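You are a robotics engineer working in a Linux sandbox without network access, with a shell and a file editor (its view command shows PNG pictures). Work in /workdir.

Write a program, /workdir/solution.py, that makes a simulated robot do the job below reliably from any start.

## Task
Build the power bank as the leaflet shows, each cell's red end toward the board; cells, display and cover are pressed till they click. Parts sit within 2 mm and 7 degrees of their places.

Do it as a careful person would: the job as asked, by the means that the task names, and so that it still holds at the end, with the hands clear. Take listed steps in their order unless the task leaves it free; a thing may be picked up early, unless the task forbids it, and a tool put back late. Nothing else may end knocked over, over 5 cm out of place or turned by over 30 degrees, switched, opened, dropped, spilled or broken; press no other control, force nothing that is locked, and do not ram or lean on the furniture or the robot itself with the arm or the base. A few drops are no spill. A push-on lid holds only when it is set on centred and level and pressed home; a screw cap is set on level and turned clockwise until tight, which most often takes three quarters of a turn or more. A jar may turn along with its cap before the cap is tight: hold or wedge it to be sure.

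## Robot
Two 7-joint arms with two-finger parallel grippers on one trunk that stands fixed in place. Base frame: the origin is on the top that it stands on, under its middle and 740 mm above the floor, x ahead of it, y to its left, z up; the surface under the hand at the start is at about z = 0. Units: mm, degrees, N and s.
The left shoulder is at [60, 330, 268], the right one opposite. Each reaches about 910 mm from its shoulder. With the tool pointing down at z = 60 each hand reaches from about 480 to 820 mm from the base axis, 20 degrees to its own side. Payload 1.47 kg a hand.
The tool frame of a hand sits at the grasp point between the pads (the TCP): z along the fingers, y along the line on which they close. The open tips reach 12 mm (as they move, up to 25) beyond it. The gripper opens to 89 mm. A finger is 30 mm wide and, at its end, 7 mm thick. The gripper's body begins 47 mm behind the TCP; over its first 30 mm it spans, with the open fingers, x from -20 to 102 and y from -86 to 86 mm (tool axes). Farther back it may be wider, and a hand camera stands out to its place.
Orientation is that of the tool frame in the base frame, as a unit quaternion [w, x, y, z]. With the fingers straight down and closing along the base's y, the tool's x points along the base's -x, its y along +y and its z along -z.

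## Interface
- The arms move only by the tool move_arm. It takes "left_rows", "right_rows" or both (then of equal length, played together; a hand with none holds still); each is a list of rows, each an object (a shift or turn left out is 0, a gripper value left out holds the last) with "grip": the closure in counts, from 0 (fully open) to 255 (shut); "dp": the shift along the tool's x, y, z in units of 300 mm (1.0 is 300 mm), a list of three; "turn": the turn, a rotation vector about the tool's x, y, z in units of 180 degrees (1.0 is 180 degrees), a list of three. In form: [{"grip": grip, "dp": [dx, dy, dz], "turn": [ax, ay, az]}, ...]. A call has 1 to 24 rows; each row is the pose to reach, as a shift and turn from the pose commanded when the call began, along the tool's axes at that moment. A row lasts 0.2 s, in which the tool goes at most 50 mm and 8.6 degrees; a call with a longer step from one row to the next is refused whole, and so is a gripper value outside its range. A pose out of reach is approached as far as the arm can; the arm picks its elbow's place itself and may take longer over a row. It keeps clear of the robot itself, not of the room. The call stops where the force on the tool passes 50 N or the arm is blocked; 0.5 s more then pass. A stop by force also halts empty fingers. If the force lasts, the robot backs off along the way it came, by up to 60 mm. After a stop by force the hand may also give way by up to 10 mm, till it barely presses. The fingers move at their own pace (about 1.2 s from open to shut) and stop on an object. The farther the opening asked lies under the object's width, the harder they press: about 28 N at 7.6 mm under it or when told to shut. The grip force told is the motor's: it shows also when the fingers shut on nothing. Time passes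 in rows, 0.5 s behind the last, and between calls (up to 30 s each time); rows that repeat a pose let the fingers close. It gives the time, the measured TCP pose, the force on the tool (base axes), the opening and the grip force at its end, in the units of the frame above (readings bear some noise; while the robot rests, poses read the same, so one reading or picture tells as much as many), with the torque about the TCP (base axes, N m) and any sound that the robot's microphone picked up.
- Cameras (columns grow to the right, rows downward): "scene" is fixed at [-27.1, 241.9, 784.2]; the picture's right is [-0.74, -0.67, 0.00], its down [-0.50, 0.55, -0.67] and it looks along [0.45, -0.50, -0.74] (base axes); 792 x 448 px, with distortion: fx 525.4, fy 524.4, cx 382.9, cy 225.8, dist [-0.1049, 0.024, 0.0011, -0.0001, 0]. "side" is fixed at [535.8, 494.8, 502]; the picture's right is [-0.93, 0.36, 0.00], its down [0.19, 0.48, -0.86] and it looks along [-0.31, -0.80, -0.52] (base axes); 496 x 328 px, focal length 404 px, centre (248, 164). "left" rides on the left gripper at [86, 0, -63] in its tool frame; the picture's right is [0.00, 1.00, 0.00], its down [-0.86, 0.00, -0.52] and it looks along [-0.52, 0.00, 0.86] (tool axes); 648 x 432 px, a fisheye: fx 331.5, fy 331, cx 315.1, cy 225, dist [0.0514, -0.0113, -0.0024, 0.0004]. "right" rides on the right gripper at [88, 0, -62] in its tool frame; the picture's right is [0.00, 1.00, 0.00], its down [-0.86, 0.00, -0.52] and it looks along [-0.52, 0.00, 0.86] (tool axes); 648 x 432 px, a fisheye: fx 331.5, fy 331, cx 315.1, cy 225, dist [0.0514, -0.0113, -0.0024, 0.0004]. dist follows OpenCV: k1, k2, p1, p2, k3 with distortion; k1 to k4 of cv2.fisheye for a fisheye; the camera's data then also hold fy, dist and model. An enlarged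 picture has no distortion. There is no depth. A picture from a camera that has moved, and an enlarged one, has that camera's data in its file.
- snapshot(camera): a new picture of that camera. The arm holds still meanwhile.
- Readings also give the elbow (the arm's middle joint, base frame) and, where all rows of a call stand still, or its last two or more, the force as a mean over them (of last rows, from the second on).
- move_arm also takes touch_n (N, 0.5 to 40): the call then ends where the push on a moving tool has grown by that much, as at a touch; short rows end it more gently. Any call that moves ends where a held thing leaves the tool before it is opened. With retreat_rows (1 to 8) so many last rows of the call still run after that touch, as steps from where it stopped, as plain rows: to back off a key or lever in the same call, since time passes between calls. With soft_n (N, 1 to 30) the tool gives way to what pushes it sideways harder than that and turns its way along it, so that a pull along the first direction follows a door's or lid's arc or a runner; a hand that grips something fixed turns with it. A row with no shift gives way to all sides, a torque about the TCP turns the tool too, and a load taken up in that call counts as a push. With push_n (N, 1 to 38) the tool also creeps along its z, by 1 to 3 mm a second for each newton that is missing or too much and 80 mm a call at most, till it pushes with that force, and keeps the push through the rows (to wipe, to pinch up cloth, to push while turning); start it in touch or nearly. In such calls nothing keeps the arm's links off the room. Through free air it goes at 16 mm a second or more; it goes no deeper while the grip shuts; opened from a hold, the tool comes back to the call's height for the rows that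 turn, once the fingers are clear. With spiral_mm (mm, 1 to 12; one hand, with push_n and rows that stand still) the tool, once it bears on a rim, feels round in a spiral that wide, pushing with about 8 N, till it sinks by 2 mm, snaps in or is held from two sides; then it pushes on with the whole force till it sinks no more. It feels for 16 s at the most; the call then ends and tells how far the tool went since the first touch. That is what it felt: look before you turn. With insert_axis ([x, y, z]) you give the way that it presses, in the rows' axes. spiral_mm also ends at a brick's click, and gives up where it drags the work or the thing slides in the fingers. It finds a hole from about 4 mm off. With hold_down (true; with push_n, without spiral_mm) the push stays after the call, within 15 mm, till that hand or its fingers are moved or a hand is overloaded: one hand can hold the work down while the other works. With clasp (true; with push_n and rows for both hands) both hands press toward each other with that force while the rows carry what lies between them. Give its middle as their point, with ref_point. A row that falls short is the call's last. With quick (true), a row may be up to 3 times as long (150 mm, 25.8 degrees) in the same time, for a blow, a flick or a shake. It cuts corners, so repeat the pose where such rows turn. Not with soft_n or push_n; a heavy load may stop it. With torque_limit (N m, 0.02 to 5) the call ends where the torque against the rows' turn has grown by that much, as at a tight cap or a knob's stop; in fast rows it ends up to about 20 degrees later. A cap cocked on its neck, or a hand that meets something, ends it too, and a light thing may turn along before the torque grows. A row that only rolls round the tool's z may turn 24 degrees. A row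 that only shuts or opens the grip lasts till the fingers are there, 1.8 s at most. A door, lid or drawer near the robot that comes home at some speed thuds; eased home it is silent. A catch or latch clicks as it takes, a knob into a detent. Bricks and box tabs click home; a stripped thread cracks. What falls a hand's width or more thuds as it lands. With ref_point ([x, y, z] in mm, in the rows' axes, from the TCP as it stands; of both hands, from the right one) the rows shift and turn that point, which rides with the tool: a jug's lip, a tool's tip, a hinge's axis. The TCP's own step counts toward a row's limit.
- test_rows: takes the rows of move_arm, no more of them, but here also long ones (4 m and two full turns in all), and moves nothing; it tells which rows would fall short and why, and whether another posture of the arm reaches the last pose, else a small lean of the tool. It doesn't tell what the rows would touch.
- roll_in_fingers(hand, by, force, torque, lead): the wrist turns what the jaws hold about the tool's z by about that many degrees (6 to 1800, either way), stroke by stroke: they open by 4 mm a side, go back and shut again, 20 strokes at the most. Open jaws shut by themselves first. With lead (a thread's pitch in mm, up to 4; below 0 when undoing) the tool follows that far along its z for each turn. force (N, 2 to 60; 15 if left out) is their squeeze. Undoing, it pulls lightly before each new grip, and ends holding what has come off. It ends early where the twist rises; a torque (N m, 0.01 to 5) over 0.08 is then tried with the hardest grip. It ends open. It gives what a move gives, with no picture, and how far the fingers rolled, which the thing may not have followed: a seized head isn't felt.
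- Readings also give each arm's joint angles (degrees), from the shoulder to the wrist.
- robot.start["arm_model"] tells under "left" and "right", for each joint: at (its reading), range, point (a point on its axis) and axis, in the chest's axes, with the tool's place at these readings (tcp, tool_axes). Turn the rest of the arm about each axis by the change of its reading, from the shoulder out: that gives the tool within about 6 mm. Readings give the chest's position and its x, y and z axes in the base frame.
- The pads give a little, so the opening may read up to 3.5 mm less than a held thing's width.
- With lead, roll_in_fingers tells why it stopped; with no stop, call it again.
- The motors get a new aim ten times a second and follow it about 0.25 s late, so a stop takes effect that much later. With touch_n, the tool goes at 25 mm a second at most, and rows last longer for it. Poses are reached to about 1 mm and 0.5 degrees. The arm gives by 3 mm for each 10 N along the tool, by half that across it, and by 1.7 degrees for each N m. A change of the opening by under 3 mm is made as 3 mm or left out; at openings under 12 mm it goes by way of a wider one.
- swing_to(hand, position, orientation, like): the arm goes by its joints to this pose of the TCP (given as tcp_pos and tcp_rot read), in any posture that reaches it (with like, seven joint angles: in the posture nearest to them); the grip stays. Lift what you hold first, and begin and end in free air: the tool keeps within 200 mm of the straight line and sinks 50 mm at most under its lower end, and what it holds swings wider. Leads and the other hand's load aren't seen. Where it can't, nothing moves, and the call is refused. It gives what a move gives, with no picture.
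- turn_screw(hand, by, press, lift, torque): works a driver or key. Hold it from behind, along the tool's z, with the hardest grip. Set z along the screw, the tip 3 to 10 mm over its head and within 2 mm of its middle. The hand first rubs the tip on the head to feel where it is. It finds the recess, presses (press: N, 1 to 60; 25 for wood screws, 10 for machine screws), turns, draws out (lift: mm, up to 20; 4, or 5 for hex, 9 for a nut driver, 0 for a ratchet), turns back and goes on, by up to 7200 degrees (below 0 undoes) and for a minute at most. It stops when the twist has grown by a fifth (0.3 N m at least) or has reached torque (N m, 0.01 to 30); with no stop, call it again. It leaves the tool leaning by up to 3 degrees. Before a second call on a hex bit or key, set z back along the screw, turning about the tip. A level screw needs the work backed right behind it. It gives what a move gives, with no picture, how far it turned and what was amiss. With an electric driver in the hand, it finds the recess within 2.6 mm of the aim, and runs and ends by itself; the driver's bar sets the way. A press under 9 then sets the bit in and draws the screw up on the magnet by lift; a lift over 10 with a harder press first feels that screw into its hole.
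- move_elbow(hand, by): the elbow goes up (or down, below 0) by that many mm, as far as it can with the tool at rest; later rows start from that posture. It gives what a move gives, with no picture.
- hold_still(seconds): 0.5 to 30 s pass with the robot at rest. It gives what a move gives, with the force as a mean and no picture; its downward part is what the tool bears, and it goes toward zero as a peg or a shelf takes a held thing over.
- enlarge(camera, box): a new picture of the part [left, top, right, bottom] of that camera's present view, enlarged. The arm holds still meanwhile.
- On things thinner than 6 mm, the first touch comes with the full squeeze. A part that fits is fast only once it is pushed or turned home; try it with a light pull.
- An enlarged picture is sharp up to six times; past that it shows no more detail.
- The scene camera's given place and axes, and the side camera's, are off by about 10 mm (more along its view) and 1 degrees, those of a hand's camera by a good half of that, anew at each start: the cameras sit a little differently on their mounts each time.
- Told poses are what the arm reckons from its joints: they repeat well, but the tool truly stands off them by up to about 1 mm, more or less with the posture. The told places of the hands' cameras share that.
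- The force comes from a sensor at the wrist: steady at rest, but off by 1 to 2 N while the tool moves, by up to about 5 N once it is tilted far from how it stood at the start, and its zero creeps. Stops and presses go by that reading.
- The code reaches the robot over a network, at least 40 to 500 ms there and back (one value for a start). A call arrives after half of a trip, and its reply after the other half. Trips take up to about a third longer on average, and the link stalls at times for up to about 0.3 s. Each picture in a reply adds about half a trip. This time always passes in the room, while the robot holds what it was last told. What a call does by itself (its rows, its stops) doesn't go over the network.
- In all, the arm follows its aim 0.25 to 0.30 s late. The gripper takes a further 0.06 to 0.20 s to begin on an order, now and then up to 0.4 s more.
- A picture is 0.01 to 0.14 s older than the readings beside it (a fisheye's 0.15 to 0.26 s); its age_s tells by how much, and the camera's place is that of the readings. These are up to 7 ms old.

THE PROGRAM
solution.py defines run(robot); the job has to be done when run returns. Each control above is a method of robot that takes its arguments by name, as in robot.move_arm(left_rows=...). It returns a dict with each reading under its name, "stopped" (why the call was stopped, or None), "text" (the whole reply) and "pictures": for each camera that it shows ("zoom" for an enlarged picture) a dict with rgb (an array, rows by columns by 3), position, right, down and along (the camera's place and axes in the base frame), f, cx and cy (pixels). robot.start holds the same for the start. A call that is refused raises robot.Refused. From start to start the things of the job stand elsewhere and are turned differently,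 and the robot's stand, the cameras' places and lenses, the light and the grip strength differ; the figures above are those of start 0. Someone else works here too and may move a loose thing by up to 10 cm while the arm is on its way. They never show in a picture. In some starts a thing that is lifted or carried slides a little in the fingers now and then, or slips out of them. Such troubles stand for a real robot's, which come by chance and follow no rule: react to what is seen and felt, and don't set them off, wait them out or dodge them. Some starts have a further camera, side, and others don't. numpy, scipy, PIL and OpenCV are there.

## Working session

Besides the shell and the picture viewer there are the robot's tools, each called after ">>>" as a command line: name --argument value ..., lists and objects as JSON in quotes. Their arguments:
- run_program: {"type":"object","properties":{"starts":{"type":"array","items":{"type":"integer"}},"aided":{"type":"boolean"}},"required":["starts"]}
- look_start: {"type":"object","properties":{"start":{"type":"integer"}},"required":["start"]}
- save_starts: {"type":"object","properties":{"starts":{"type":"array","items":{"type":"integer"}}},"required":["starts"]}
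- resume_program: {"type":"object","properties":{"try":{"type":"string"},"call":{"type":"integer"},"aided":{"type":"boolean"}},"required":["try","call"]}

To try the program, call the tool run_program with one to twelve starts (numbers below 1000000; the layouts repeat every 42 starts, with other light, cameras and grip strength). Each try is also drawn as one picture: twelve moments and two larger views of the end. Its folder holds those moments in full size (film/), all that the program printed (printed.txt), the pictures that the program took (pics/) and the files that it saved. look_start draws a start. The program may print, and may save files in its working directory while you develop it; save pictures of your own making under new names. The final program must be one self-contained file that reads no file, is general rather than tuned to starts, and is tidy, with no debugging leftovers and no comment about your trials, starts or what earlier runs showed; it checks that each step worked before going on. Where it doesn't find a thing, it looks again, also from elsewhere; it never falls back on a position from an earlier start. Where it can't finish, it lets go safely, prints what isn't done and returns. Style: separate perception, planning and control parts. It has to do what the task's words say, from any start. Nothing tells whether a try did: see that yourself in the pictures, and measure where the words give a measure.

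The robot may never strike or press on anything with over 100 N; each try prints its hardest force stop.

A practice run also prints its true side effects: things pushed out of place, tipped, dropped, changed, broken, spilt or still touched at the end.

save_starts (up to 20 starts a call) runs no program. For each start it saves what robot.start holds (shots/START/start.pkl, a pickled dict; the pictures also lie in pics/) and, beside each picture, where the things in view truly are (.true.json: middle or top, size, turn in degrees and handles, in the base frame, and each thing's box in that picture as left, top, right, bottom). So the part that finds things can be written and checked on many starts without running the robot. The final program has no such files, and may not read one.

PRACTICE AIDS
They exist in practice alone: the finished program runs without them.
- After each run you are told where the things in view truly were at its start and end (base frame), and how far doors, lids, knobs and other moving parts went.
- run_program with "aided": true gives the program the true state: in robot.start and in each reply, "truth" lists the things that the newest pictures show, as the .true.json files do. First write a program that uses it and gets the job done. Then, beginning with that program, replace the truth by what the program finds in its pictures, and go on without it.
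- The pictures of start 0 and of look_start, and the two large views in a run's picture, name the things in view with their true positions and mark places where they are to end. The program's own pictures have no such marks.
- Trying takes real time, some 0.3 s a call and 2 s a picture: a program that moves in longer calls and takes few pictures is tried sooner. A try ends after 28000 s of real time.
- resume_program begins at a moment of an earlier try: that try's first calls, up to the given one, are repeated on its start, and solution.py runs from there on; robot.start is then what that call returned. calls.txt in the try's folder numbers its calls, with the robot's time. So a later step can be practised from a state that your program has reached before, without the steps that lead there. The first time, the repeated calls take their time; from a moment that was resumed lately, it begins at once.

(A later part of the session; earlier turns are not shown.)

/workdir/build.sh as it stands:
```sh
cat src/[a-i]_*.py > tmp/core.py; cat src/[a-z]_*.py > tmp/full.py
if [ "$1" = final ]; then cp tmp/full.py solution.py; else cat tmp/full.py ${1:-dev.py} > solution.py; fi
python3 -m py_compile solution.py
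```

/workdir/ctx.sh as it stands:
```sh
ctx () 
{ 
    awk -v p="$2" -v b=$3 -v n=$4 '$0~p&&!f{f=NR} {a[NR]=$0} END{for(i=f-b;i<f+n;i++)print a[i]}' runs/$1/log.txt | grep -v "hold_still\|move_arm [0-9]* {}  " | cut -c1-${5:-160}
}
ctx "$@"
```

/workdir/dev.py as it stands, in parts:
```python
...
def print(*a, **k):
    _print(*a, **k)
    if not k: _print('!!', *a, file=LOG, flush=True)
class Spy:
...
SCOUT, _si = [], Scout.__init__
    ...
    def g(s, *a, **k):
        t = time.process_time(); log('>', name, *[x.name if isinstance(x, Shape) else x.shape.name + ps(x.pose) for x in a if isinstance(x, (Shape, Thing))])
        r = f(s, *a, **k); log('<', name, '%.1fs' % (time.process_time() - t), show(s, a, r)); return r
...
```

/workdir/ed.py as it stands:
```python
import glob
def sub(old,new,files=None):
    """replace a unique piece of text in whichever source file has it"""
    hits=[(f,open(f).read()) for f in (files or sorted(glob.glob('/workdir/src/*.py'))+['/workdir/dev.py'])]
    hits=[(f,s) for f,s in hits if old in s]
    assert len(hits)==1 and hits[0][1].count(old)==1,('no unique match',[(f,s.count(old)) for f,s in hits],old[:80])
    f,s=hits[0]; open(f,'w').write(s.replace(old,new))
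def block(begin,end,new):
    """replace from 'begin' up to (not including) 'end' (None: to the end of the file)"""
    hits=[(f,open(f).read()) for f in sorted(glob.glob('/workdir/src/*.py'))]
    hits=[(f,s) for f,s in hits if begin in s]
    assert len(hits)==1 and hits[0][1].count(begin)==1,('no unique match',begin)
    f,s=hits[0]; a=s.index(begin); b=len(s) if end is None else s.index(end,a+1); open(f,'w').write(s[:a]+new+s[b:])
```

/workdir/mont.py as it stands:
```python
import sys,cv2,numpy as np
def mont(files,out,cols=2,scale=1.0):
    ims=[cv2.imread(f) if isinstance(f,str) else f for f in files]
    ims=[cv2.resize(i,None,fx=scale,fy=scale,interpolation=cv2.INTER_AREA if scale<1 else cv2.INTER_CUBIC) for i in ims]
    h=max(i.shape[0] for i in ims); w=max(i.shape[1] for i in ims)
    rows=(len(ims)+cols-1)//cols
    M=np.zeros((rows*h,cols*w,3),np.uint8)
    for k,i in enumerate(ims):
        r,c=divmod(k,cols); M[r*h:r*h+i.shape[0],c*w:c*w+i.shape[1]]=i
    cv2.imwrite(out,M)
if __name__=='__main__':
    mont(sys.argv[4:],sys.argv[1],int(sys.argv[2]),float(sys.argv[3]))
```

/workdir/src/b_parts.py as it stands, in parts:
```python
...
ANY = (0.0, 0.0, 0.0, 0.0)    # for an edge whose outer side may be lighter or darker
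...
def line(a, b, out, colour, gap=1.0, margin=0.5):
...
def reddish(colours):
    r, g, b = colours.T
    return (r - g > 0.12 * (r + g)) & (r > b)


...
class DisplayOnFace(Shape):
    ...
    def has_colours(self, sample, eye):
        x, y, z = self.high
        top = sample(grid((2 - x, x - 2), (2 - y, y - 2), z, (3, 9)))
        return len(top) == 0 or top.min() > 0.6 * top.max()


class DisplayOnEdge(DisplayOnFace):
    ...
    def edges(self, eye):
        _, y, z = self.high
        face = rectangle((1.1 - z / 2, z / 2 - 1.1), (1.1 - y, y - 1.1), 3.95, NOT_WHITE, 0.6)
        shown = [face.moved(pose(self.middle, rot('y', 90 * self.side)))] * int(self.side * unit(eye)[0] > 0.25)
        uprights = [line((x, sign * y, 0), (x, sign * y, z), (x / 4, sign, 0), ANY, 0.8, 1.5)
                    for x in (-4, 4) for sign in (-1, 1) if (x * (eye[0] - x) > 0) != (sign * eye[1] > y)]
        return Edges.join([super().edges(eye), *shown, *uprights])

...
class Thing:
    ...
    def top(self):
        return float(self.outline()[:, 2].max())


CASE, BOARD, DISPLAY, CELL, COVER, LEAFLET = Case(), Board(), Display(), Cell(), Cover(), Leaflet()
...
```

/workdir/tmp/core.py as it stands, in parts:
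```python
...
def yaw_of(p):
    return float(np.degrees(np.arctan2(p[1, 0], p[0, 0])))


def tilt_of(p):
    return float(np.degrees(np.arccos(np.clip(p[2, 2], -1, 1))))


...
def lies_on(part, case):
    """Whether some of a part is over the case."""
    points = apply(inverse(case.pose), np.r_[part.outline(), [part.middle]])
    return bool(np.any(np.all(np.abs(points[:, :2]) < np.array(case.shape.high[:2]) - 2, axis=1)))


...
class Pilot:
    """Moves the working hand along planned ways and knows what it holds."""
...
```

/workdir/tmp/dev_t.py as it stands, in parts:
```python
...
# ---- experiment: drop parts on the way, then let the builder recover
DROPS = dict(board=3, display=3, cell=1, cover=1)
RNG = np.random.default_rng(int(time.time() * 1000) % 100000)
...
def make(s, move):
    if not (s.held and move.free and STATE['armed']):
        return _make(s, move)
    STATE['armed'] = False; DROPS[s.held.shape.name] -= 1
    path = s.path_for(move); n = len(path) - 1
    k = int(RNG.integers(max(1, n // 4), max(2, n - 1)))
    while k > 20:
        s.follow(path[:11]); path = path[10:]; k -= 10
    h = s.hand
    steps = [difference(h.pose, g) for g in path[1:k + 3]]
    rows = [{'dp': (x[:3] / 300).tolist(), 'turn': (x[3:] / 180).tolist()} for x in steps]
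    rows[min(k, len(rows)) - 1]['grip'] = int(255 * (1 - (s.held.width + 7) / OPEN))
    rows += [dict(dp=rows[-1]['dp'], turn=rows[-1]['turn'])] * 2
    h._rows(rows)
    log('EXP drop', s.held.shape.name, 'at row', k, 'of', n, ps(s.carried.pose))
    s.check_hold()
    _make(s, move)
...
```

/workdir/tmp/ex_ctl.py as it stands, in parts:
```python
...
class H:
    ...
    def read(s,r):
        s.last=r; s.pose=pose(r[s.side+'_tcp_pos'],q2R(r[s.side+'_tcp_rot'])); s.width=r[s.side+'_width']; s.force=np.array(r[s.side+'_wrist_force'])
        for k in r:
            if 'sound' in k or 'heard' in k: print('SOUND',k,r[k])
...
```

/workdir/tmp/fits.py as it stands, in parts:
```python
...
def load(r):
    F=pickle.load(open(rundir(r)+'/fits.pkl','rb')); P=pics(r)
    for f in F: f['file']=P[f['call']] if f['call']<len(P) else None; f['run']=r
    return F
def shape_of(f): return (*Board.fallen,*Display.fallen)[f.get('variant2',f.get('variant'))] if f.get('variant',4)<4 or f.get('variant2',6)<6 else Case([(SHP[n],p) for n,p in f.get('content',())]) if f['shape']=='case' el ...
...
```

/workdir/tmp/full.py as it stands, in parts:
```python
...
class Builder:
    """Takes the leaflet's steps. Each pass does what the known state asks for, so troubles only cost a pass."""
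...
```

View /workdir/tmp/a.png

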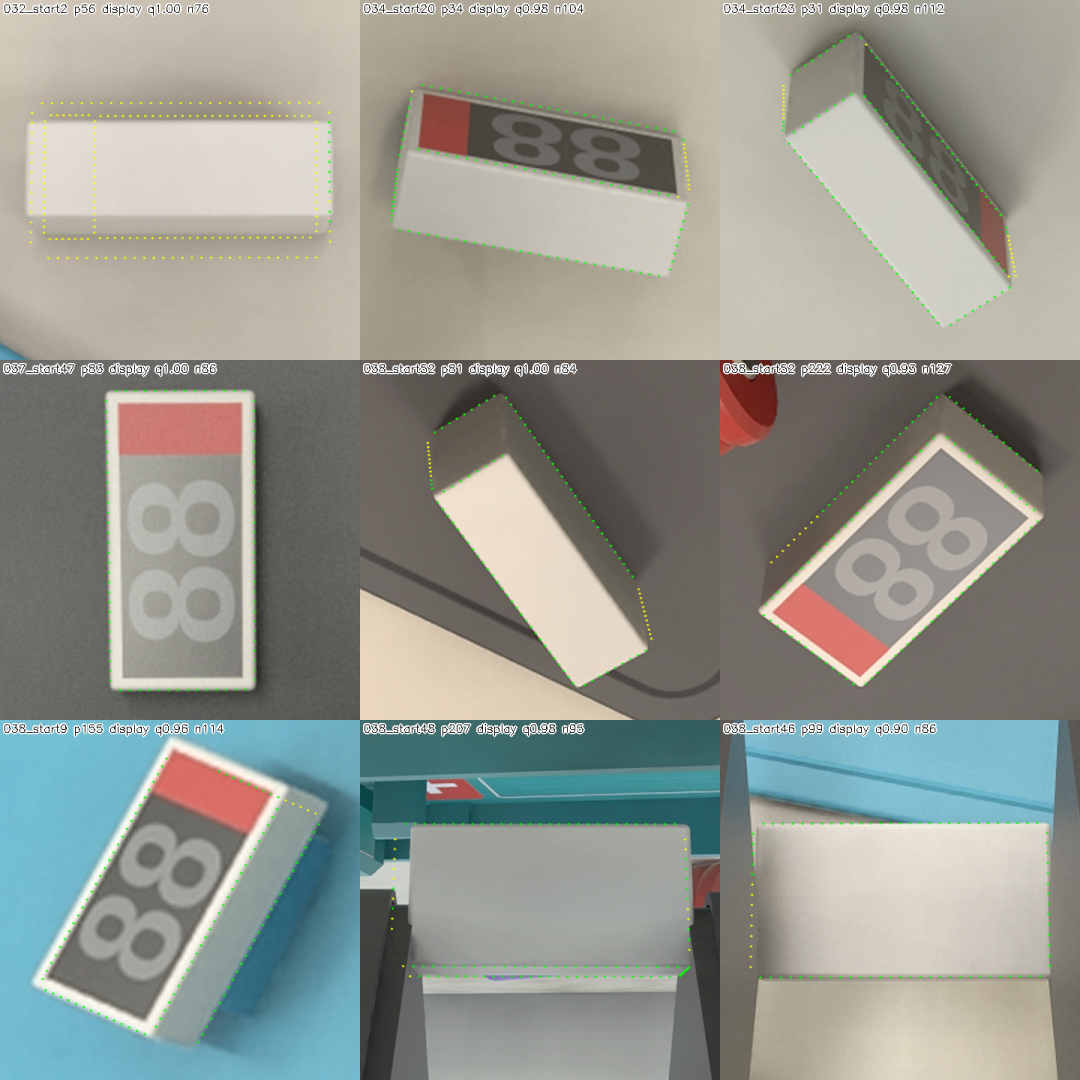

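```bash
cd /workdir && cat > tmp/e63.py <<'EOF'
from ed import *
sub('''        return len(top) == 0 or top.min() > 0.6 * top.max()''','''        return len(top) == 0 or (np.percentile(top, 20) > 0.6 * np.percentile(top, 80) and not reddish(top).any())''')
sub('''        uprights = [line((x, sign * y, 0), (x, sign * y, z), (x / 4, sign, 0), ANY, 0.8, 1.5)
                    for x in (-4, 4) for sign in (-1, 1) if (x * (eye[0] - x) > 0) != (sign * eye[1] > y)]''',
'''        uprights = [line((3.75 * a, (y - 0.25) * b, 0), (3.75 * a, (y - 0.25) * b, z), (a, b, 0), ANY, 0.8, 1.5)
                    for a in (-1, 1) for b in (-1, 1) if (a * eye[0] > 4) != (b * eye[1] > y)]''')
EOF
PYTHONPATH=. python3 tmp/e63.py && python3 - <<'EOF'
s=open('/workdir/tmp/dev_s.py').read()
s=s.replace("DROPS = dict(board=3, display=3, cell=1, cover=1)","DROPS = dict(display=4)")
s=s.replace("""    while k > 20:""","""    case = SCOUT[0].case
    over = [i for i in range(2, n - 1) if lies_on(Thing(s.held.shape, path[i + 1] @ s.held.place), case)]
    if over and RNG.random() < 0.7: k = int(RNG.choice(over))
    while k > 20:""")
s+="""
class Done(Exception): pass
_adv = Builder.advance
def advance(s, shape, seat):
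    if shape is CELL: raise Done()
    return _adv(s, shape, seat)
Builder.advance = advance
_bld = Builder.build
def build(s):
    try: return _bld(s)
    except Done: return False
Builder.build = build
_chk = Pilot.check_hold
"""
open('/workdir/tmp/dev_s.py','w').write(s)
EOF
cat dev.py tmp/dev_s.py > tmp/dev_t.py; sh build.sh tmp/dev_t.py; awk 'length>120 {print FILENAME": "FNR}' src/*.py; echo ok
```

```text
ok
```

>>> run_program --starts '[49,53,48,50,45,56]' --aided true

```text
start 49: the program ran to its end; ended at 247 s after 193 calls; force stops 0; side effects: none; picture: runs/040_start49/film.png
truly, at the start (base frame, mm): power bank case middle [325.0, -150.0, 10.0], turned -89.0 degrees; charger board middle [249.0, 72.0, 14.0], turned -116.0 degrees; purple cell middle [233.0, -421.0, 9.0], turned -168.0 degrees; purple cell middle [109.0, -225.0, 9.0], turned 32.0 degrees; purple cell middle [430.0, -270.0, 12.0], turned -50.0 degrees; purple cell middle [197.0, -90.0, 9.0], turned 156.0 degrees; charge display middle [316.0, 40.0, 14.0], turned -116.0 degrees; power bank cover middle [417.0, -148.0, 10.0], turned -89.0 degrees; power bank leaflet middle [578.0, -109.0, 133.0], turned -90.0 degrees; black work mat middle [367.0, -149.0, 2.0], turned -89.0 degrees; cell mat middle [349.0, -323.0, 4.0], turned -90.0 degrees; small parts mat middle [280.0, 58.0, 5.0], turned -116.0 degrees; scrap tray middle [349.0, 213.0, 11.0], turned -90.0 degrees
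truly, at the end (base frame, mm): power bank case middle [326.0, -151.0, 10.0], turned -89.0 degrees; charger board middle [325.0, -79.0, 14.0], turned -89.0 degrees; purple cell middle [233.0, -421.0, 9.0], turned -168.0 degrees; purple cell middle [109.0, -225.0, 9.0], turned 32.0 degrees; purple cell middle [430.0, -270.0, 12.0], turned -50.0 degrees; purple cell middle [197.0, -90.0, 9.0], turned 156.0 degrees; charge display middle [325.0, -84.0, 19.0], turned -89.0 degrees; power bank cover middle [417.0, -148.0, 10.0], turned -89.0 degrees; black work mat middle [367.0, -149.0, 2.0], turned -89.0 degrees; small parts mat middle [280.0, 58.0, 5.0], turned -116.0 degrees; power bank leaflet middle [578.0, -109.0, 133.0], turned -90.0 degrees; scrap tray middle [349.0, 213.0, 11.0], turned -90.0 degrees; cell mat middle [349.0, -323.0, 4.0], turned -90.0 degrees; phone cover middle [319.0, 398.0, 29.0], turned -90.0 degrees; orange phone leaflet middle [583.0, 398.0, 133.0], turned -90.0 degrees; blue battery middle [379.0, 590.0, 14.0], turned -90.0 degrees
display: the display slipped out of the fingers
display: the display slipped out of the fingers
display: the display slipped out of the fingers
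display: the display slipped out of the fingers
Not built in: cell, cell, cell, cell, cover
calls 193 pictures 73 cpu 48

start 53: the program ran to its end; ended at 189 s after 135 calls; force stops 0; side effects: none; picture: runs/040_start53/film.png
truly, at the start (base frame, mm): power bank case middle [350.0, -192.0, 10.0], turned 92.0 degrees; charger board middle [334.0, 93.0, 14.0], turned -88.0 degrees; purple cell middle [251.0, -169.0, 9.0], turned 104.0 degrees; purple cell middle [195.0, -64.0, 9.0], turned -134.0 degrees; purple cell middle [307.0, -420.0, 9.0], turned 55.0 degrees; purple cell middle [186.0, -177.0, 9.0], turned -155.0 degrees; charge display middle [408.0, 96.0, 14.0], turned -88.0 degrees; power bank cover middle [457.0, -136.0, 10.0], turned 71.0 degrees; power bank leaflet middle [647.0, -58.0, 133.0], turned -91.0 degrees; black work mat middle [414.0, -140.0, 2.0], turned -96.0 degrees; small parts mat middle [368.0, 94.0, 5.0], turned -88.0 degrees; cell mat middle [399.0, -323.0, 4.0], turned -90.0 degrees; scrap tray middle [399.0, 213.0, 11.0], turned -90.0 degrees
truly, at the end (base frame, mm): power bank case middle [350.0, -192.0, 10.0], turned 92.0 degrees; charger board middle [341.0, -144.0, 9.0], turned 1.0 degrees; purple cell middle [251.0, -169.0, 9.0], turned 104.0 degrees; purple cell middle [195.0, -64.0, 9.0], turned -134.0 degrees; purple cell middle [307.0, -420.0, 9.0], turned 55.0 degrees; purple cell middle [186.0, -177.0, 9.0], turned -155.0 degrees; charge display middle [408.0, 96.0, 14.0], turned -88.0 degrees; power bank cover middle [457.0, -136.0, 10.0], turned 71.0 degrees; black work mat middle [414.0, -140.0, 2.0], turned -96.0 degrees; small parts mat middle [368.0, 94.0, 5.0], turned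 -88.0 degrees; power bank leaflet middle [647.0, -58.0, 133.0], turned -91.0 degrees; scrap tray middle [399.0, 213.0, 11.0], turned -90.0 degrees; cell mat middle [399.0, -323.0, 4.0], turned -90.0 degrees; phone cover middle [369.0, 398.0, 29.0], turned -90.0 degrees; blue battery middle [429.0, 590.0, 14.0], turned -90.0 degrees; green parts mat middle [389.0, 590.0, 5.0], turned -90.0 degrees
board: the board slipped out of the fingers
board: there is no way to take the board
board: there is no way to take the board
board: there is no way to take the board
board: there is no way to take the board
board: there is no way to take the board
board: there is no way to take the board
board: there is no way to take the board
board: there is no way to take the board
Not built in: board, display, cell, cell, cell, cell, cover
calls 135 pictures 52 cpu 34

start 48: the program ran to its end; ended at 527 s after 318 calls; force stops 0; side effects: none; picture: runs/040_start48/film.png
truly, at the start (base frame, mm): power bank case middle [268.0, -147.0, 8.0], turned 1.0 degrees; charger board middle [296.0, 87.0, 14.0], turned -98.0 degrees; purple cell middle [234.0, -251.0, 9.0], turned -149.0 degrees; purple cell middle [382.0, -443.0, 9.0], turned 32.0 degrees; purple cell middle [552.0, -369.0, 9.0], turned -24.0 degrees; purple cell middle [238.0, -54.0, 9.0], turned -177.0 degrees; charge display middle [369.0, 77.0, 14.0], turned -98.0 degrees; power bank cover middle [408.0, -132.0, 10.0], turned -81.0 degrees; cell mat middle [399.0, -323.0, 4.0], turned -90.0 degrees; power bank leaflet middle [631.0, -62.0, 133.0], turned -86.0 degrees; black work mat middle [413.0, -152.0, 2.0], turned -90.0 degrees; small parts mat middle [330.0, 82.0, 5.0], turned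 -98.0 degrees; scrap tray middle [399.0, 213.0, 11.0], turned -90.0 degrees
truly, at the end (base frame, mm): power bank case middle [271.0, -148.0, 8.0], turned 1.0 degrees; charger board middle [199.0, -150.0, 11.0], turned 1.0 degrees; purple cell middle [234.0, -251.0, 9.0], turned -149.0 degrees; purple cell middle [382.0, -443.0, 9.0], turned 32.0 degrees; purple cell middle [552.0, -369.0, 9.0], turned -24.0 degrees; purple cell middle [239.0, -55.0, 9.0], turned -176.0 degrees; charge display middle [203.0, -150.0, 16.0], turned 2.0 degrees; power bank cover middle [408.0, -132.0, 10.0], turned -81.0 degrees; black work mat middle [413.0, -152.0, 2.0], turned -90.0 degrees; small parts mat middle [330.0, 82.0, 5.0], turned -98.0 degrees; power bank leaflet middle [631.0, -62.0, 133.0], turned -86.0 degrees; scrap tray middle [399.0, 213.0, 11.0], turned -90.0 degrees; cell mat middle [399.0, -323.0, 4.0], turned -90.0 degrees; phone cover middle [369.0, 398.0, 29.0], turned -90.0 degrees; blue battery middle [429.0, 590.0, 14.0], turned -90.0 degrees; green parts mat middle [389.0, 590.0, 5.0], turned -90.0 degrees
display: the display slipped out of the fingers
display: the display lay on a wrong face and was tipped over
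display: the display slipped out of the fingers
display: the display slipped out of the fingers
display: the display slipped out of the fingers
display: the fingers shut at 15 mm, not on the display
display: the fingers shut at 15 mm, not on the display
Not built in: cell, cell, cell, cell, cover
calls 318 pictures 97 cpu 71

start 50: the program ran to its end; ended at 631 s after 323 calls; force stops 0; side effects: none; picture: runs/040_start50/film.png
truly, at the start (base frame, mm): power bank case middle [277.0, -181.0, 8.0], turned 62.0 degrees; charger board middle [407.0, 68.0, 14.0], turned -87.0 degrees; purple cell middle [378.0, -416.0, 9.0], turned -160.0 degrees; purple cell middle [532.0, -221.0, 9.0], turned 93.0 degrees; purple cell middle [237.0, -341.0, 9.0], turned -102.0 degrees; purple cell middle [413.0, -155.0, 12.0], turned 60.0 degrees; charge display middle [481.0, 71.0, 14.0], turned -87.0 degrees; power bank cover middle [411.0, -43.0, 9.0], turned 3.0 degrees; black work mat middle [404.0, -138.0, 2.0], turned -90.0 degrees; small parts mat middle [441.0, 69.0, 5.0], turned -87.0 degrees; power bank leaflet middle [647.0, -174.0, 133.0], turned -92.0 degrees; cell mat middle [399.0, -323.0, 4.0], turned -90.0 degrees; scrap tray middle [399.0, 213.0, 11.0], turned -90.0 degrees
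truly, at the end (base frame, mm): power bank case middle [277.0, -181.0, 9.0], turned 62.0 degrees; charger board middle [243.0, -244.0, 11.0], turned 62.0 degrees; purple cell middle [378.0, -416.0, 9.0], turned -160.0 degrees; purple cell middle [532.0, -221.0, 9.0], turned 93.0 degrees; purple cell middle [237.0, -341.0, 9.0], turned -102.0 degrees; purple cell middle [413.0, -155.0, 12.0], turned 60.0 degrees; charge display middle [281.0, -202.0, 12.0], turned 90.0 degrees; power bank cover middle [411.0, -43.0, 9.0], turned 3.0 degrees; black work mat middle [404.0, -138.0, 2.0], turned -90.0 degrees; small parts mat middle [441.0, 69.0, 5.0], turned -87.0 degrees; scrap tray middle [399.0, 213.0, 11.0], turned -90.0 degrees; cell mat middle [399.0, -323.0, 4.0], turned -90.0 degrees; power bank leaflet middle [647.0, -174.0, 133.0], turned -92.0 degrees; phone cover middle [369.0, 398.0, 29.0], turned -90.0 degrees; blue battery middle [429.0, 590.0, 14.0], turned -90.0 degrees; green parts mat middle [389.0, 590.0, 5.0], turned -90.0 degrees
display: the display slipped out of the fingers
display: the display slipped out of the fingers
display: the display is not seen where it was
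display: a find does not bear a closer look
display: there is no way to turn the display
display: there is no way to turn the display
display: there is no way to turn the display
display: there is no way to turn the display
display: there is no way to turn the display
display: there is no way to turn the display
display: there is no way to turn the display
Not built in: display, cell, cell, cell, cell, cover
calls 323 pictures 198 cpu 553

start 45: the program ran to its end; ended at 327 s after 216 calls; force stops 0; side effects: none; picture: runs/040_start45/film.png
truly, at the start (base frame, mm): power bank case middle [362.0, -138.0, 10.0], turned -90.0 degrees; charger board middle [345.0, 89.0, 14.0], turned -121.0 degrees; purple cell middle [489.0, -234.0, 12.0], turned -96.0 degrees; purple cell middle [443.0, -112.0, 12.0], turned 118.0 degrees; purple cell middle [296.0, -420.0, 9.0], turned 179.0 degrees; purple cell middle [454.0, -369.0, 12.0], turned 113.0 degrees; charge display middle [409.0, 52.0, 14.0], turned -121.0 degrees; power bank cover middle [208.0, -214.0, 7.0], turned 33.0 degrees; power bank leaflet middle [615.0, -128.0, 133.0], turned -90.0 degrees; small parts mat middle [375.0, 72.0, 5.0], turned -121.0 degrees; cell mat middle [399.0, -323.0, 4.0], turned -90.0 degrees; black work mat middle [404.0, -138.0, 2.0], turned -90.0 degrees; scrap tray middle [399.0, 213.0, 11.0], turned -90.0 degrees; orange phone leaflet middle [633.0, 398.0, 133.0], turned -90.0 degrees; phone cover middle [369.0, 398.0, 29.0], turned -90.0 degrees
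truly, at the end (base frame, mm): power bank case middle [362.0, -138.0, 10.0], turned -90.0 degrees; charger board middle [362.0, -66.0, 14.0], turned -90.0 degrees; purple cell middle [489.0, -234.0, 12.0], turned -96.0 degrees; purple cell middle [443.0, -112.0, 12.0], turned 118.0 degrees; purple cell middle [296.0, -420.0, 9.0], turned 179.0 degrees; purple cell middle [454.0, -369.0, 12.0], turned 113.0 degrees; charge display middle [362.0, -71.0, 19.0], turned -90.0 degrees; power bank cover middle [208.0, -214.0, 7.0], turned 33.0 degrees; black work mat middle [404.0, -138.0, 2.0], turned -90.0 degrees; small parts mat middle [375.0, 72.0, 5.0], turned -121.0 degrees; power bank leaflet middle [615.0, -128.0, 133.0], turned -90.0 degrees; scrap tray middle [399.0, 213.0, 11.0], turned -90.0 degrees; cell mat middle [399.0, -323.0, 4.0], turned -90.0 degrees; phone cover middle [369.0, 398.0, 29.0], turned -90.0 degrees; blue battery middle [429.0, 590.0, 14.0], turned -90.0 degrees; green parts mat middle [389.0, 590.0, 5.0], turned -90.0 degrees
display: the display slipped out of the fingers
display: the display slipped out of the fingers
display: the display slipped out of the fingers
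display: the display slipped out of the fingers
Not built in: cell, cell, cell, cell, cover
calls 216 pictures 73 cpu 44

start 56: the program ran to its end; ended at 524 s after 306 calls; force stops 0; side effects: pb display is still touched; picture: runs/040_start56/film.png
truly, at the start (base frame, mm): power bank case middle [220.0, -90.0, 7.0], turned 67.0 degrees; charger board middle [400.0, 90.0, 14.0], turned -103.0 degrees; purple cell middle [392.0, -336.0, 12.0], turned -95.0 degrees; purple cell middle [308.0, -421.0, 9.0], turned 18.0 degrees; purple cell middle [184.0, -316.0, 9.0], turned 147.0 degrees; purple cell middle [306.0, -317.0, 12.0], turned 0.0 degrees; charge display middle [472.0, 73.0, 14.0], turned -103.0 degrees; power bank cover middle [482.0, -128.0, 10.0], turned -94.0 degrees; cell mat middle [390.0, -316.0, 4.0], turned -96.0 degrees; power bank leaflet middle [636.0, -176.0, 133.0], turned -92.0 degrees; black work mat middle [401.0, -125.0, 2.0], turned -93.0 degrees; small parts mat middle [433.0, 82.0, 5.0], turned -103.0 degrees; scrap tray middle [399.0, 213.0, 11.0], turned -90.0 degrees
truly, at the end (base frame, mm): power bank case middle [218.0, -90.0, 7.0], turned 68.0 degrees; charger board middle [192.0, -157.0, 11.0], turned 68.0 degrees; purple cell middle [392.0, -336.0, 12.0], turned -95.0 degrees; purple cell middle [308.0, -421.0, 9.0], turned 18.0 degrees; purple cell middle [184.0, -316.0, 9.0], turned 147.0 degrees; purple cell middle [306.0, -317.0, 12.0], turned 0.0 degrees; charge display middle [292.0, -203.0, 85.0], turned 101.0 degrees; power bank cover middle [482.0, -128.0, 10.0], turned -94.0 degrees; black work mat middle [401.0, -125.0, 2.0], turned -93.0 degrees; cell mat middle [390.0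, -316.0, 4.0], turned -96.0 degrees; power bank leaflet middle [636.0, -176.0, 133.0], turned -92.0 degrees; small parts mat middle [433.0, 82.0, 5.0], turned -103.0 degrees; phone cover middle [369.0, 398.0, 29.0], turned -90.0 degrees; blue battery middle [429.0, 590.0, 14.0], turned -90.0 degrees; green parts mat middle [389.0, 590.0, 5.0], turned -90.0 degrees; orange phone leaflet middle [633.0, 398.0, 133.0], turned -90.0 degrees
display: the display slipped out of the fingers
display: the display lay on a wrong face and was tipped over
display: the display lay on a wrong face and was tipped over
display: the display slipped out of the fingers
display: the display slipped out of the fingers
display: the display slipped out of the fingers
display: there is no place for the display
display: there is no place for the display
display: there is no place for the display
display: there is no place for the display
display: there is no place for the display
display: there is no place for the display
display: there is no place for the display
display: there is no place for the display
display: there is no place for the display
display: there is no place for the display
display: there is no place for the display
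display: there is no place for the display
display: there is no place for the display
display: there is no place for the display
display: there is no place for the display
display: there is no place for the display
display: there is no place for the display
there is no place for the display
Not built in: display, cell, cell, cell, cell, cover
calls 306 pictures 112 cpu 151
```

```bash
cd /workdir && bash ctx.sh 040_start53 "no way to take" 14 0 | grep -v "examine\|fit_lying" | cut -c1-140 | head -16; echo; grep -v "examine\|fit_lying\|hold_still\|^  #" runs/040_start50/log.txt | awk '/EXP drop/{n++} n>=2{print}' | cut -c1-130 | uniq | head -50; echo;  grep -v "examine\|fit_lying\|hold_still" runs/040_start56/log.txt | awk '/EXP drop/{n++} n>=4{print}' | cut -c1-140 | head -50
```

```text
< sweep 6.2s leaflet 0.79 (645.1 -54.5 0.0 | 0.0 0.0 -90.5)
  fit p34 refit case span 3 q 0.96 n 567 (349.9 -191.7 2.7 | -0.1 -0.1 91.7) d [-0.   0.1 -0.3 -0.   0.1 -0. ]
  fit p35 refit board span 3 q 0.94 n 203 (341.0 -144.2 5.6 | 0.0 0.0 0.9) d [ 0.   0.   0.1 -0.   0.   0. ]
  fit p35 refit board span 3 q 0.90 n 203 (340.4 -144.4 4.6 | 0.1 3.1 0.8) d [-0.6 -0.2 -0.9  0.1  3.1 -0.1]
< review 6.9s 
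> fetch board
> plan board(340.5 -144.6 4.3 | 0.0 0.0 0.9)
< plan 0.0s None
> shift board(340.5 -144.6 4.3 | 0.0 0.0 0.9)
> plan board(340.5 -144.6 4.3 | 0.0 0.0 0.9)
< plan 0.0s None
< shift 0.0s 
> plan board(340.5 -144.6 4.3 | 0.0 0.0 0.9)
< plan 0.0s None

EXP drop display at row 2 of 7 (312.2 -207.8 34.2 | -0.8 -0.4 78.2)
!! display: the display slipped out of the fingers
> review
> sweep
  snapshot p54 (312.2 -195.5 108.8 | -180.0 0.2 96.2)
< sweep 19.3s leaflet 0.71 (643.4 -174.5 0.0 | 0.0 0.0 -92.7)
  fit p65 refit case span 3 q 0.88 n 718 (276.7 -181.9 3.6 | -1.1 -1.3 61.6) d [-0.3  0.3  0.3  0.2  0.1  0. ]
  fit p65 refit case span 3 q 0.90 n 718 (276.6 -181.8 3.8 | 0.3 -1.3 61.6) d [-0.2  0.4  0.4  1.6  0.1  0. ]
< review 20.5s 
> plan display(359.6 -432.2 3.9 | -12.1 23.1 -98.8)
< plan 0.4s None
> plan display(360.0 -270.0 1.5 | 0.0 0.0 -8.8)
< plan 0.5s cost 30 open 35.0 swing False (369.3 -271.4 33.0 | 180.0 -50.0 171.2)
> plan display(220.0 -90.0 1.5 | 0.0 0.0 81.2)
< plan 0.5s cost 30 open 35.0 swing False (221.4 -80.7 33.0 | -180.0 -50.0 -98.8)
> plan display(180.0 -70.0 1.5 | 0.0 0.0 81.2)
< plan 0.6s cost 30 open 35.0 swing True (181.4 -60.7 33.0 | -180.0 -50.0 -98.8)
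> plan display(240.0 -30.0 1.5 | 0.0 0.0 81.2)
< plan 0.4s cost 30 open 35.0 swing False (241.4 -20.7 33.0 | -180.0 -50.0 -98.8)
> plan display(200.0 -30.0 1.5 | 0.0 0.0 81.2)
< plan 0.4s cost 30 open 35.0 swing False (201.4 -20.7 33.0 | -180.0 -50.0 -98.8)
> shift display(359.6 -432.2 3.9 | -12.1 23.1 -98.8)
> plan display(359.6 -432.2 3.9 | -12.1 23.1 -98.8)
< plan 0.5s cost 24 open 35.0 swing False (365.1 -441.5 35.1 | -168.4 16.1 89.3)
  fit p66 refit display span 3 q 0.00 n 34 (356.7 -432.9 0.9 | 0.0 0.0 -96.6) d [ 1.2 -2.7 -3.   0.   0.   2.2]
  fit p66 refit display span 3 q 0.46 n 63 (356.7 -428.5 1.0 | -8.2 51.2 -80.5) d [-1.8 -2.5 -4.6 -7.3 24.8 19.4]
  fit p66 refit display span 12 q 0.88 n 40 (357.3 -427.6 3.9 | 0.0 0.0 -70.0) d [-4.2 -2.9 -0.   0.   0.  28.8]
  fit p66 refit display span 12 q 1.00 n 74 (358.6 -424.6 4.8 | -8.2 50.7 -80.5) d [-7.1 -1.7 -2.4 -7.2 24.3 19.3]
!! display: the display is not seen where it was
> review
> sweep
  snapshot p67 (388.4 -412.7 103.7 | -160.0 -4.9 120.5)
< sweep 22.9s leaflet 0.71 (643.4 -174.5 0.0 | 0.0 0.0 -92.7)
  fit p79 refit cell span 3 q 0.84 n 171 (377.5 -416.7 10.6 | -0.0 0.0 -160.2) d [-0.8 -0.5  0.5  0.   0.  -0.1]
  fit p79 refit cell span 3 q 0.89 n 171 (377.5 -416.2 11.4 | 0.0 1.3 -159.5) d [-0.9 -0.9  1.3  0.   1.3  0.6]
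< review 23.6s 
> sweep
  snapshot p80 (299.6 -89.7 300.2 | 179.8 0.2 45.4)
< sweep 23.0s leaflet 0.71 (643.4 -174.5 0.0 | 0.0 0.0 -92.7)
> sweep
  snapshot p91 (368.4 -185.8 319.6 | -179.8 -44.9 24.7)
< sweep 23.0s leaflet 0.71 (643.4 -174.5 0.0 | 0.0 0.0 -92.7)
> sweep
  snapshot p102 (400.0 -329.7 300.7 | 179.8 -0.3 0.2)
< sweep 24.9s leaflet 0.71 (643.4 -174.5 0.0 | 0.0 0.0 -92.7)
> sweep
  snapshot p113 (304.9 -38.8 320.3 | 179.9 -35.0 49.8)
< sweep 10.9s leaflet 0.71 (643.4 -174.5 0.0 | 0.0 0.0 -92.7)
> sweep
  snapshot p119 (399.6 -329.1 320.2 | 179.6 -40.1 0.5)

EXP drop display at row 2 of 4 (160.5 -49.8 32.6 | -0.0 0.3 -90.3)
!! display: the display slipped out of the fingers
  #223 move_arm 5 {}  [159.9 -50.6  95.6] w 31.3 F [-0.2 -0.3 -0.2]    
> review
  #224 move_arm 1 {} grip 0 [160.  -50.5  95.5] w 88.3 F [-0.1 -0.4 -0.1]    
  #225 move_arm 3 {}  [164.6 -37.9 108.9] w 88.3 F [-0.3 -0.3 -0.2]    
> sweep
  snapshot p76 (164.6 -38.0 108.8 | -179.9 -0.1 70.4)
< sweep 11.0s leaflet 0.77 (633.9 -174.9 0.0 | 0.0 0.0 -93.2)
  fit p84 refit case span 3 q 0.97 n 578 (218.1 -89.5 0.2 | -0.1 -0.0 68.2) d [ 0.1  0.   0.   0.  -0.  -0. ]
< review 11.5s 
> plan display(146.9 -125.1 -0.3 | -0.0 -0.0 -92.4)
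< plan 8.8s None
> plan display(160.0 -50.0 1.5 | 0.0 0.0 87.6)
< plan 7.0s None
> plan display(160.0 10.0 1.5 | 0.0 0.0 87.6)
< plan 2.5s None
> plan display(420.0 -210.0 1.5 | 0.0 0.0 -2.4)
< plan 5.3s None
> plan display(340.0 -250.0 1.5 | 0.0 0.0 -2.4)
< plan 1.3s cost 31 open 35.0 swing True (351.4 -250.5 31.2 | 180.0 -50.0 177.6)
> plan display(340.0 -230.0 1.5 | 0.0 0.0 -2.4)
< plan 1.7s cost 31 open 35.0 swing True (351.4 -230.5 31.2 | 180.0 -50.0 177.6)
> plan display(380.0 -250.0 1.5 | 0.0 0.0 -2.4)
< plan 3.8s None
> plan display(440.0 -270.0 1.5 | 0.0 0.0 -2.4)
< plan 2.8s None
> plan display(440.0 -330.0 1.5 | 0.0 0.0 -2.4)
< plan 2.6s None
> shift display(146.9 -125.1 -0.3 | -0.0 -0.0 -92.4)
> plan display(146.9 -125.1 -0.3 | -0.0 -0.0 -92.4)
< plan 0.7s cost 7 open 35.0 swing False (147.0 -122.3 29.0 | -180.0 10.0 87.6)
  #236 move_arm 1 {} grip 155 [164.6 -38.  108.8] w 34.7 F [-0.1 -0.1 -0.6]    
  #237 move_arm 3 {}  [ 147.1 -112.3   83.5] w 34.7 F [ 0.1 -0.1 -0.3]    
  fit p85 refit display span 3 q 1.00 n 114 (146.7 -125.6 -0.5 | -0.0 -0.0 -92.4) d [ 0.6 -0.1 -0.2  0.  -0.   0. ]
  fit p86 refit case span 3 q 0.96 n 557 (218.1 -89.6 0.2 | -0.1 -0.0 68.2) d [-0.1  0.   0.1  0.1 -0.   0. ]
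> plan display(146.7 -125.6 -0.5 | -0.0 -0.0 -92.4)
< plan 0.5s cost 7 open 35.0 swing False (146.8 -122.9 28.8 | -180.0 10.0 87.6)
  #241 move_arm 4 {}  [ 146.4 -120.    50.2] w 34.7 F [ 0.2 -0.1 -0.4]    
  #242 move_arm 9 {'touch_n': 4.0}  [ 147.1 -122.6   28.9] w 34.7 F [ 0.2 -0.1 -0.4]   [ 44 -16  30 170   9  34 -24] 
  #243 move_arm 1 {} grip 212 [ 147.2 -122.3   29.1] w 23.9 F [ 0.1 -0.2 -0.4]    
  #244 move_arm 3 {}  [ 147.3 -122.    51.4] w 23.9 F [ 0.1 -0.1 -0.7]    
> lay_down
  fit p87 refit_held display span 0 q 0.64 n 100 (145.3 -130.5 18.1 | 0.2 -3.7 -92.3) d [ 5.7 -1.5 -3.7  0.2 -4.1  0.3]
  fit p87 refit_held display span 2 q 0.45 n 114 (146.9 -115.5 28.3 | -3.1 12.2 -97.8) d [-9.5 -0.6  6.5 -2.6 11.9 -4.9]
  fit p87 refit_held display span 2 q 0.66 n 114 (146.9 -130.6 18.0 | 0.2 -3.8 -92.2) d [ 5.7  0.  -3.7  0.2 -4.2  0.3]
  fit p87 refit_held display span 5 q 0.72 n 114 (146.7 -138.4 18.9 | -0.0 9.9 -92.7) d [13.5  0.2 -2.8 -0.1  9.5 -0.1]
  fit p87 refit_held display span 5 q 0.73 n 114 (146.7 -138.4 18.8 | 0.0 10.2 -92.6) d [14.7  0.2  0.  -0.  -2.2 -0.1]
  fit p87 refit_held display span 5 q 0.74 n 114 (146.7 -138.4 18.9 | 0.0 9.8 -92.5) d [11.8  0.2 -5.5  0.  21.4  0. ]
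  fit p87 refit_held display span 5 q 0.65 n 114 (147.6 -128.4 22.6 | -2.7 37.8 -97.4) d [ 4.4  0.6  2.6 -0.2 12.5 -3.9]
```

```bash
cd /workdir && grep -v "examine\|fit_lying\|hold_still" runs/040_start56/log.txt | awk '/fit p87/{n++} n>=8{print}' | cut -c1-140 | uniq | head -14; python3 tmp/fits.py full 040_start53 35 040_start50 65 66 040_start56 87 040_start48 $(grep -B12 "shut at 15" runs/040_start48/log.txt | grep -o "fit p[0-9]* refit display" | head -1 | grep -o "[0-9]*") 040_start50 54
```

```text
  fit p87 refit_held display span 5 q 0.78 n 86 (146.7 -126.5 24.0 | 0.1 -48.6 -92.6) d [  0.7  -0.4   1.7   0.  -24.    0. ]
!! display: there is no place for the display
  #247 move_arm 3 {}  [ 146.7 -121.9   73.4] w 23.9 F [ 0.1 -0.2 -0.6]    
> review
  #248 move_arm 10 {}  [ 423.1 -211.1  105. ] w 23.9 F [ 0.3 -0.2 -0.3]   [ 18  -2   4 141 -12  46 -56] 
  #249 move_arm 10 {}  [ 450.3 -218.8  108.7] w 23.9 F [ 0.  -0.2 -0.7]   [  11    8    3  127    2   59 -133] 
  #250 move_arm 10 {}  [ 280.9 -163.9  107.6] w 23.9 F [-0.3 -0.2 -0.7]   [  16  -14   13  151   17   60 -155] 
  #251 move_arm 4 {}  [ 169.5 -126.   108.1] w 23.9 F [ 0.2  0.  -0.9]    
  fit p88 refit case span 3 q 0.97 n 241 (218.1 -89.3 0.1 | -0.0 -0.1 68.3) d [ 0.2  0.1 -0.1  0.  -0.1  0. ]
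< review 2.5s 
> lay_down
  fit p89 refit_held display span 0 q 0.40 n 86 (159.8 -123.7 83.2 | -0.5 -19.4 -7.8) d [ 0.4  0.2  1.1 -0.7 -0.5  0.1]
  fit p89 refit_held display span 2 q 0.40 n 86 (159.8 -123.7 83.1 | -0.5 -19.3 -7.8) d [ 0.4  0.2  1.  -0.7 -0.4  0.1]
  fit p89 refit_held display span 5 q 0.40 n 86 (159.8 -123.7 83.0 | -0.4 -19.2 -7.8) d [ 0.4  0.2  0.9 -0.7 -0.3  0.1]
```

View /workdir/tmp/a.png

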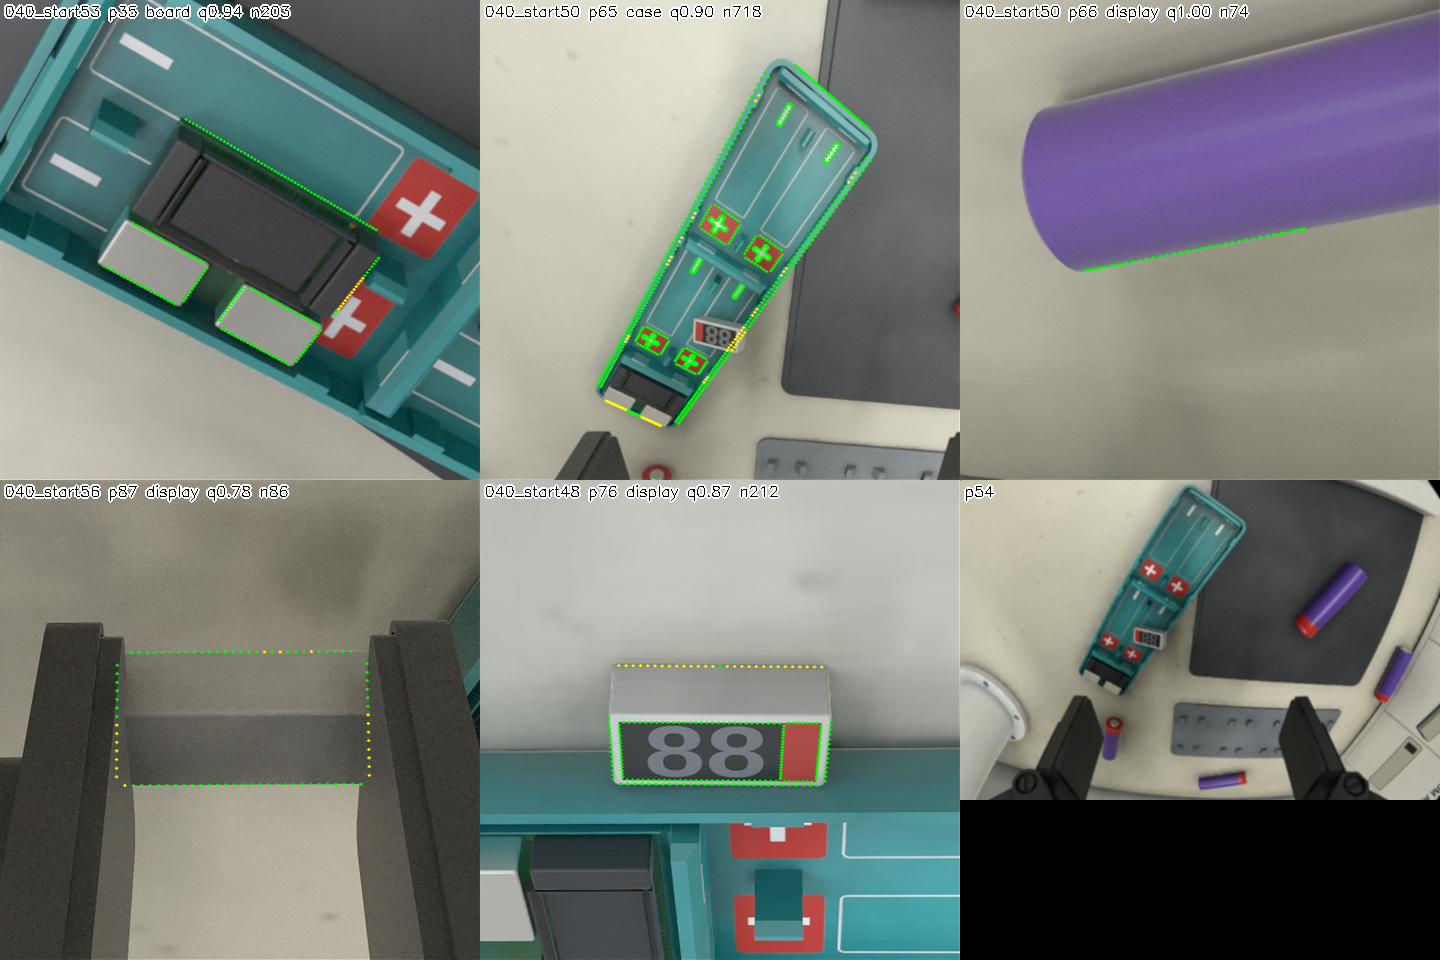

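```bash
cd /workdir && cat > tmp/ex.sh <<'EOF'
# best fit per examined picture: ex.sh run from to
python3 - "$@" <<'PY'
import sys; sys.path.insert(0,'.'); sys.path.insert(0,'tmp')
from fits import *
F=load(sys.argv[1])
for c in range(int(sys.argv[2]),int(sys.argv[3])+1):
    fs=[f for f in F if f['call']==c]
    if fs:
        f=max(fs,key=lambda f:f['q']*(f['n']>=40)); g=fs[0]['guess']
        print(c,fs[0]['who'],len(fs),'guess',g[:3,3].round(),round(yaw_of(g)),'best',type(shape_of(f)).__name__,f.get('variant2'),'q%.2f n%d'%(f['q'],f['n']),f['pose'][:3,3].round(),round(yaw_of(f['pose'])),'tilt',round(tilt_of(f['pose'])))
PY
EOF
bash tmp/ex.sh 040_start50 54 64; grep -n "< sweep\|snapshot" runs/040_start50/log.txt | tail -12; bash tmp/ex.sh 040_start50 150 198 | grep -v "q0.[0-6]" | head -20
```

```text
56 examine 42 guess [ 250. -302.    7.] 60 best DisplayOnEdge 5 q0.40 n108 [ 242. -303.   14.] 85 tilt 46
57 examine 54 guess [ 385. -386.    7.] -80 best DisplayOnEdge 4 q0.44 n217 [ 400. -401.    3.] -71 tilt 2
58 examine 42 guess [ 248. -299.    7.] 110 best DisplayOnEdge 4 q0.38 n94 [ 238. -317.    1.] 64 tilt 21
59 examine 42 guess [ 248. -305.    7.] 0 best DisplayOnFace 1 q0.40 n64 [ 239. -319.    7.] -10 tilt 7
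60 examine 54 guess [ 243. -298.    7.] -100 best DisplayOnEdge 5 q0.40 n113 [ 247. -305.   11.] -92 tilt 4
61 examine 50 guess [ 370. -354.    2.] -90 best DisplayOnEdge 3 q0.62 n136 [ 365. -329.   16.] -129 tilt 33
62 examine 28 guess [ 390. -432.    2.] -80 best DisplayOnEdge 2 q1.00 n74 [ 391. -428.    0.] -99 tilt 26
63 examine 34 guess [ 374. -348.    2.] 40 best Display 6 q0.40 n212 [ 369. -329.   19.] 93 tilt 7
64 examine 30 guess [ 374. -438.    2.] -80 best DisplayOnEdge 3 q0.99 n74 [ 361. -439.    0.] -99 tilt 26
2935:  snapshot p113 (304.9 -38.8 320.3 | 179.9 -35.0 49.8)
3158:< sweep 10.9s leaflet 0.71 (643.4 -174.5 0.0 | 0.0 0.0 -92.7)
3163:  snapshot p119 (399.6 -329.1 320.2 | 179.6 -40.1 0.5)
3448:< sweep 13.9s leaflet 0.71 (643.4 -174.5 0.0 | 0.0 0.0 -92.7)
3453:  snapshot p126 (173.0 -19.9 280.6 | -179.6 -0.0 70.0)
3701:< sweep 12.4s leaflet 0.71 (643.4 -174.5 0.0 | 0.0 0.0 -92.7)
3716:  snapshot p135 (400.0 -411.5 109.2 | 179.8 0.1 54.8)
4549:< sweep 43.9s leaflet 0.71 (643.4 -174.5 0.0 | 0.0 0.0 -92.7)
4556:  snapshot p155 (411.5 -408.3 109.1 | -179.8 -0.0 21.6)
5749:< sweep 60.9s leaflet 0.71 (643.4 -174.5 0.0 | 0.0 0.0 -92.7)
5786:  snapshot p186 (296.1 -185.4 108.8 | -180.0 -0.4 31.3)
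6195:< sweep 19.9s leaflet 0.71 (643.4 -174.5 0.0 | 0.0 0.0 -92.7)
154 examine 38 guess [ 403. -410.   20.] -50 best DisplayOnEdge 2 q0.89 n54 [ 399. -417.    5.] -56 tilt 53
157 examine 54 guess [ 406. -413.    7.] -70 best DisplayOnFace 1 q0.88 n43 [ 398. -413.    3.] -70 tilt 5
169 examine 58 guess [ 406. -413.    7.] -70 best DisplayOnFace 1 q0.88 n43 [ 398. -413.    3.] -70 tilt 5
182 examine 50 guess [ 282. -194.    2.] 30 best DisplayOnFace 1 q0.76 n51 [ 282. -190.   -0.] 52 tilt 10
183 refit 2 guess [ 378. -416.   12.] -160 best Cell 6 q0.94 n207 [ 378. -417.   11.] -160 tilt 0
184 refit 2 guess [ 277. -182.    4.] 62 best Case 6 q0.90 n622 [ 277. -182.    4.] 62 tilt 1
197 examine 42 guess [ 112. -280.    2.] 40 best DisplayOnFace 1 q0.87 n127 [ 125. -285.   13.] 100 tilt 28
```

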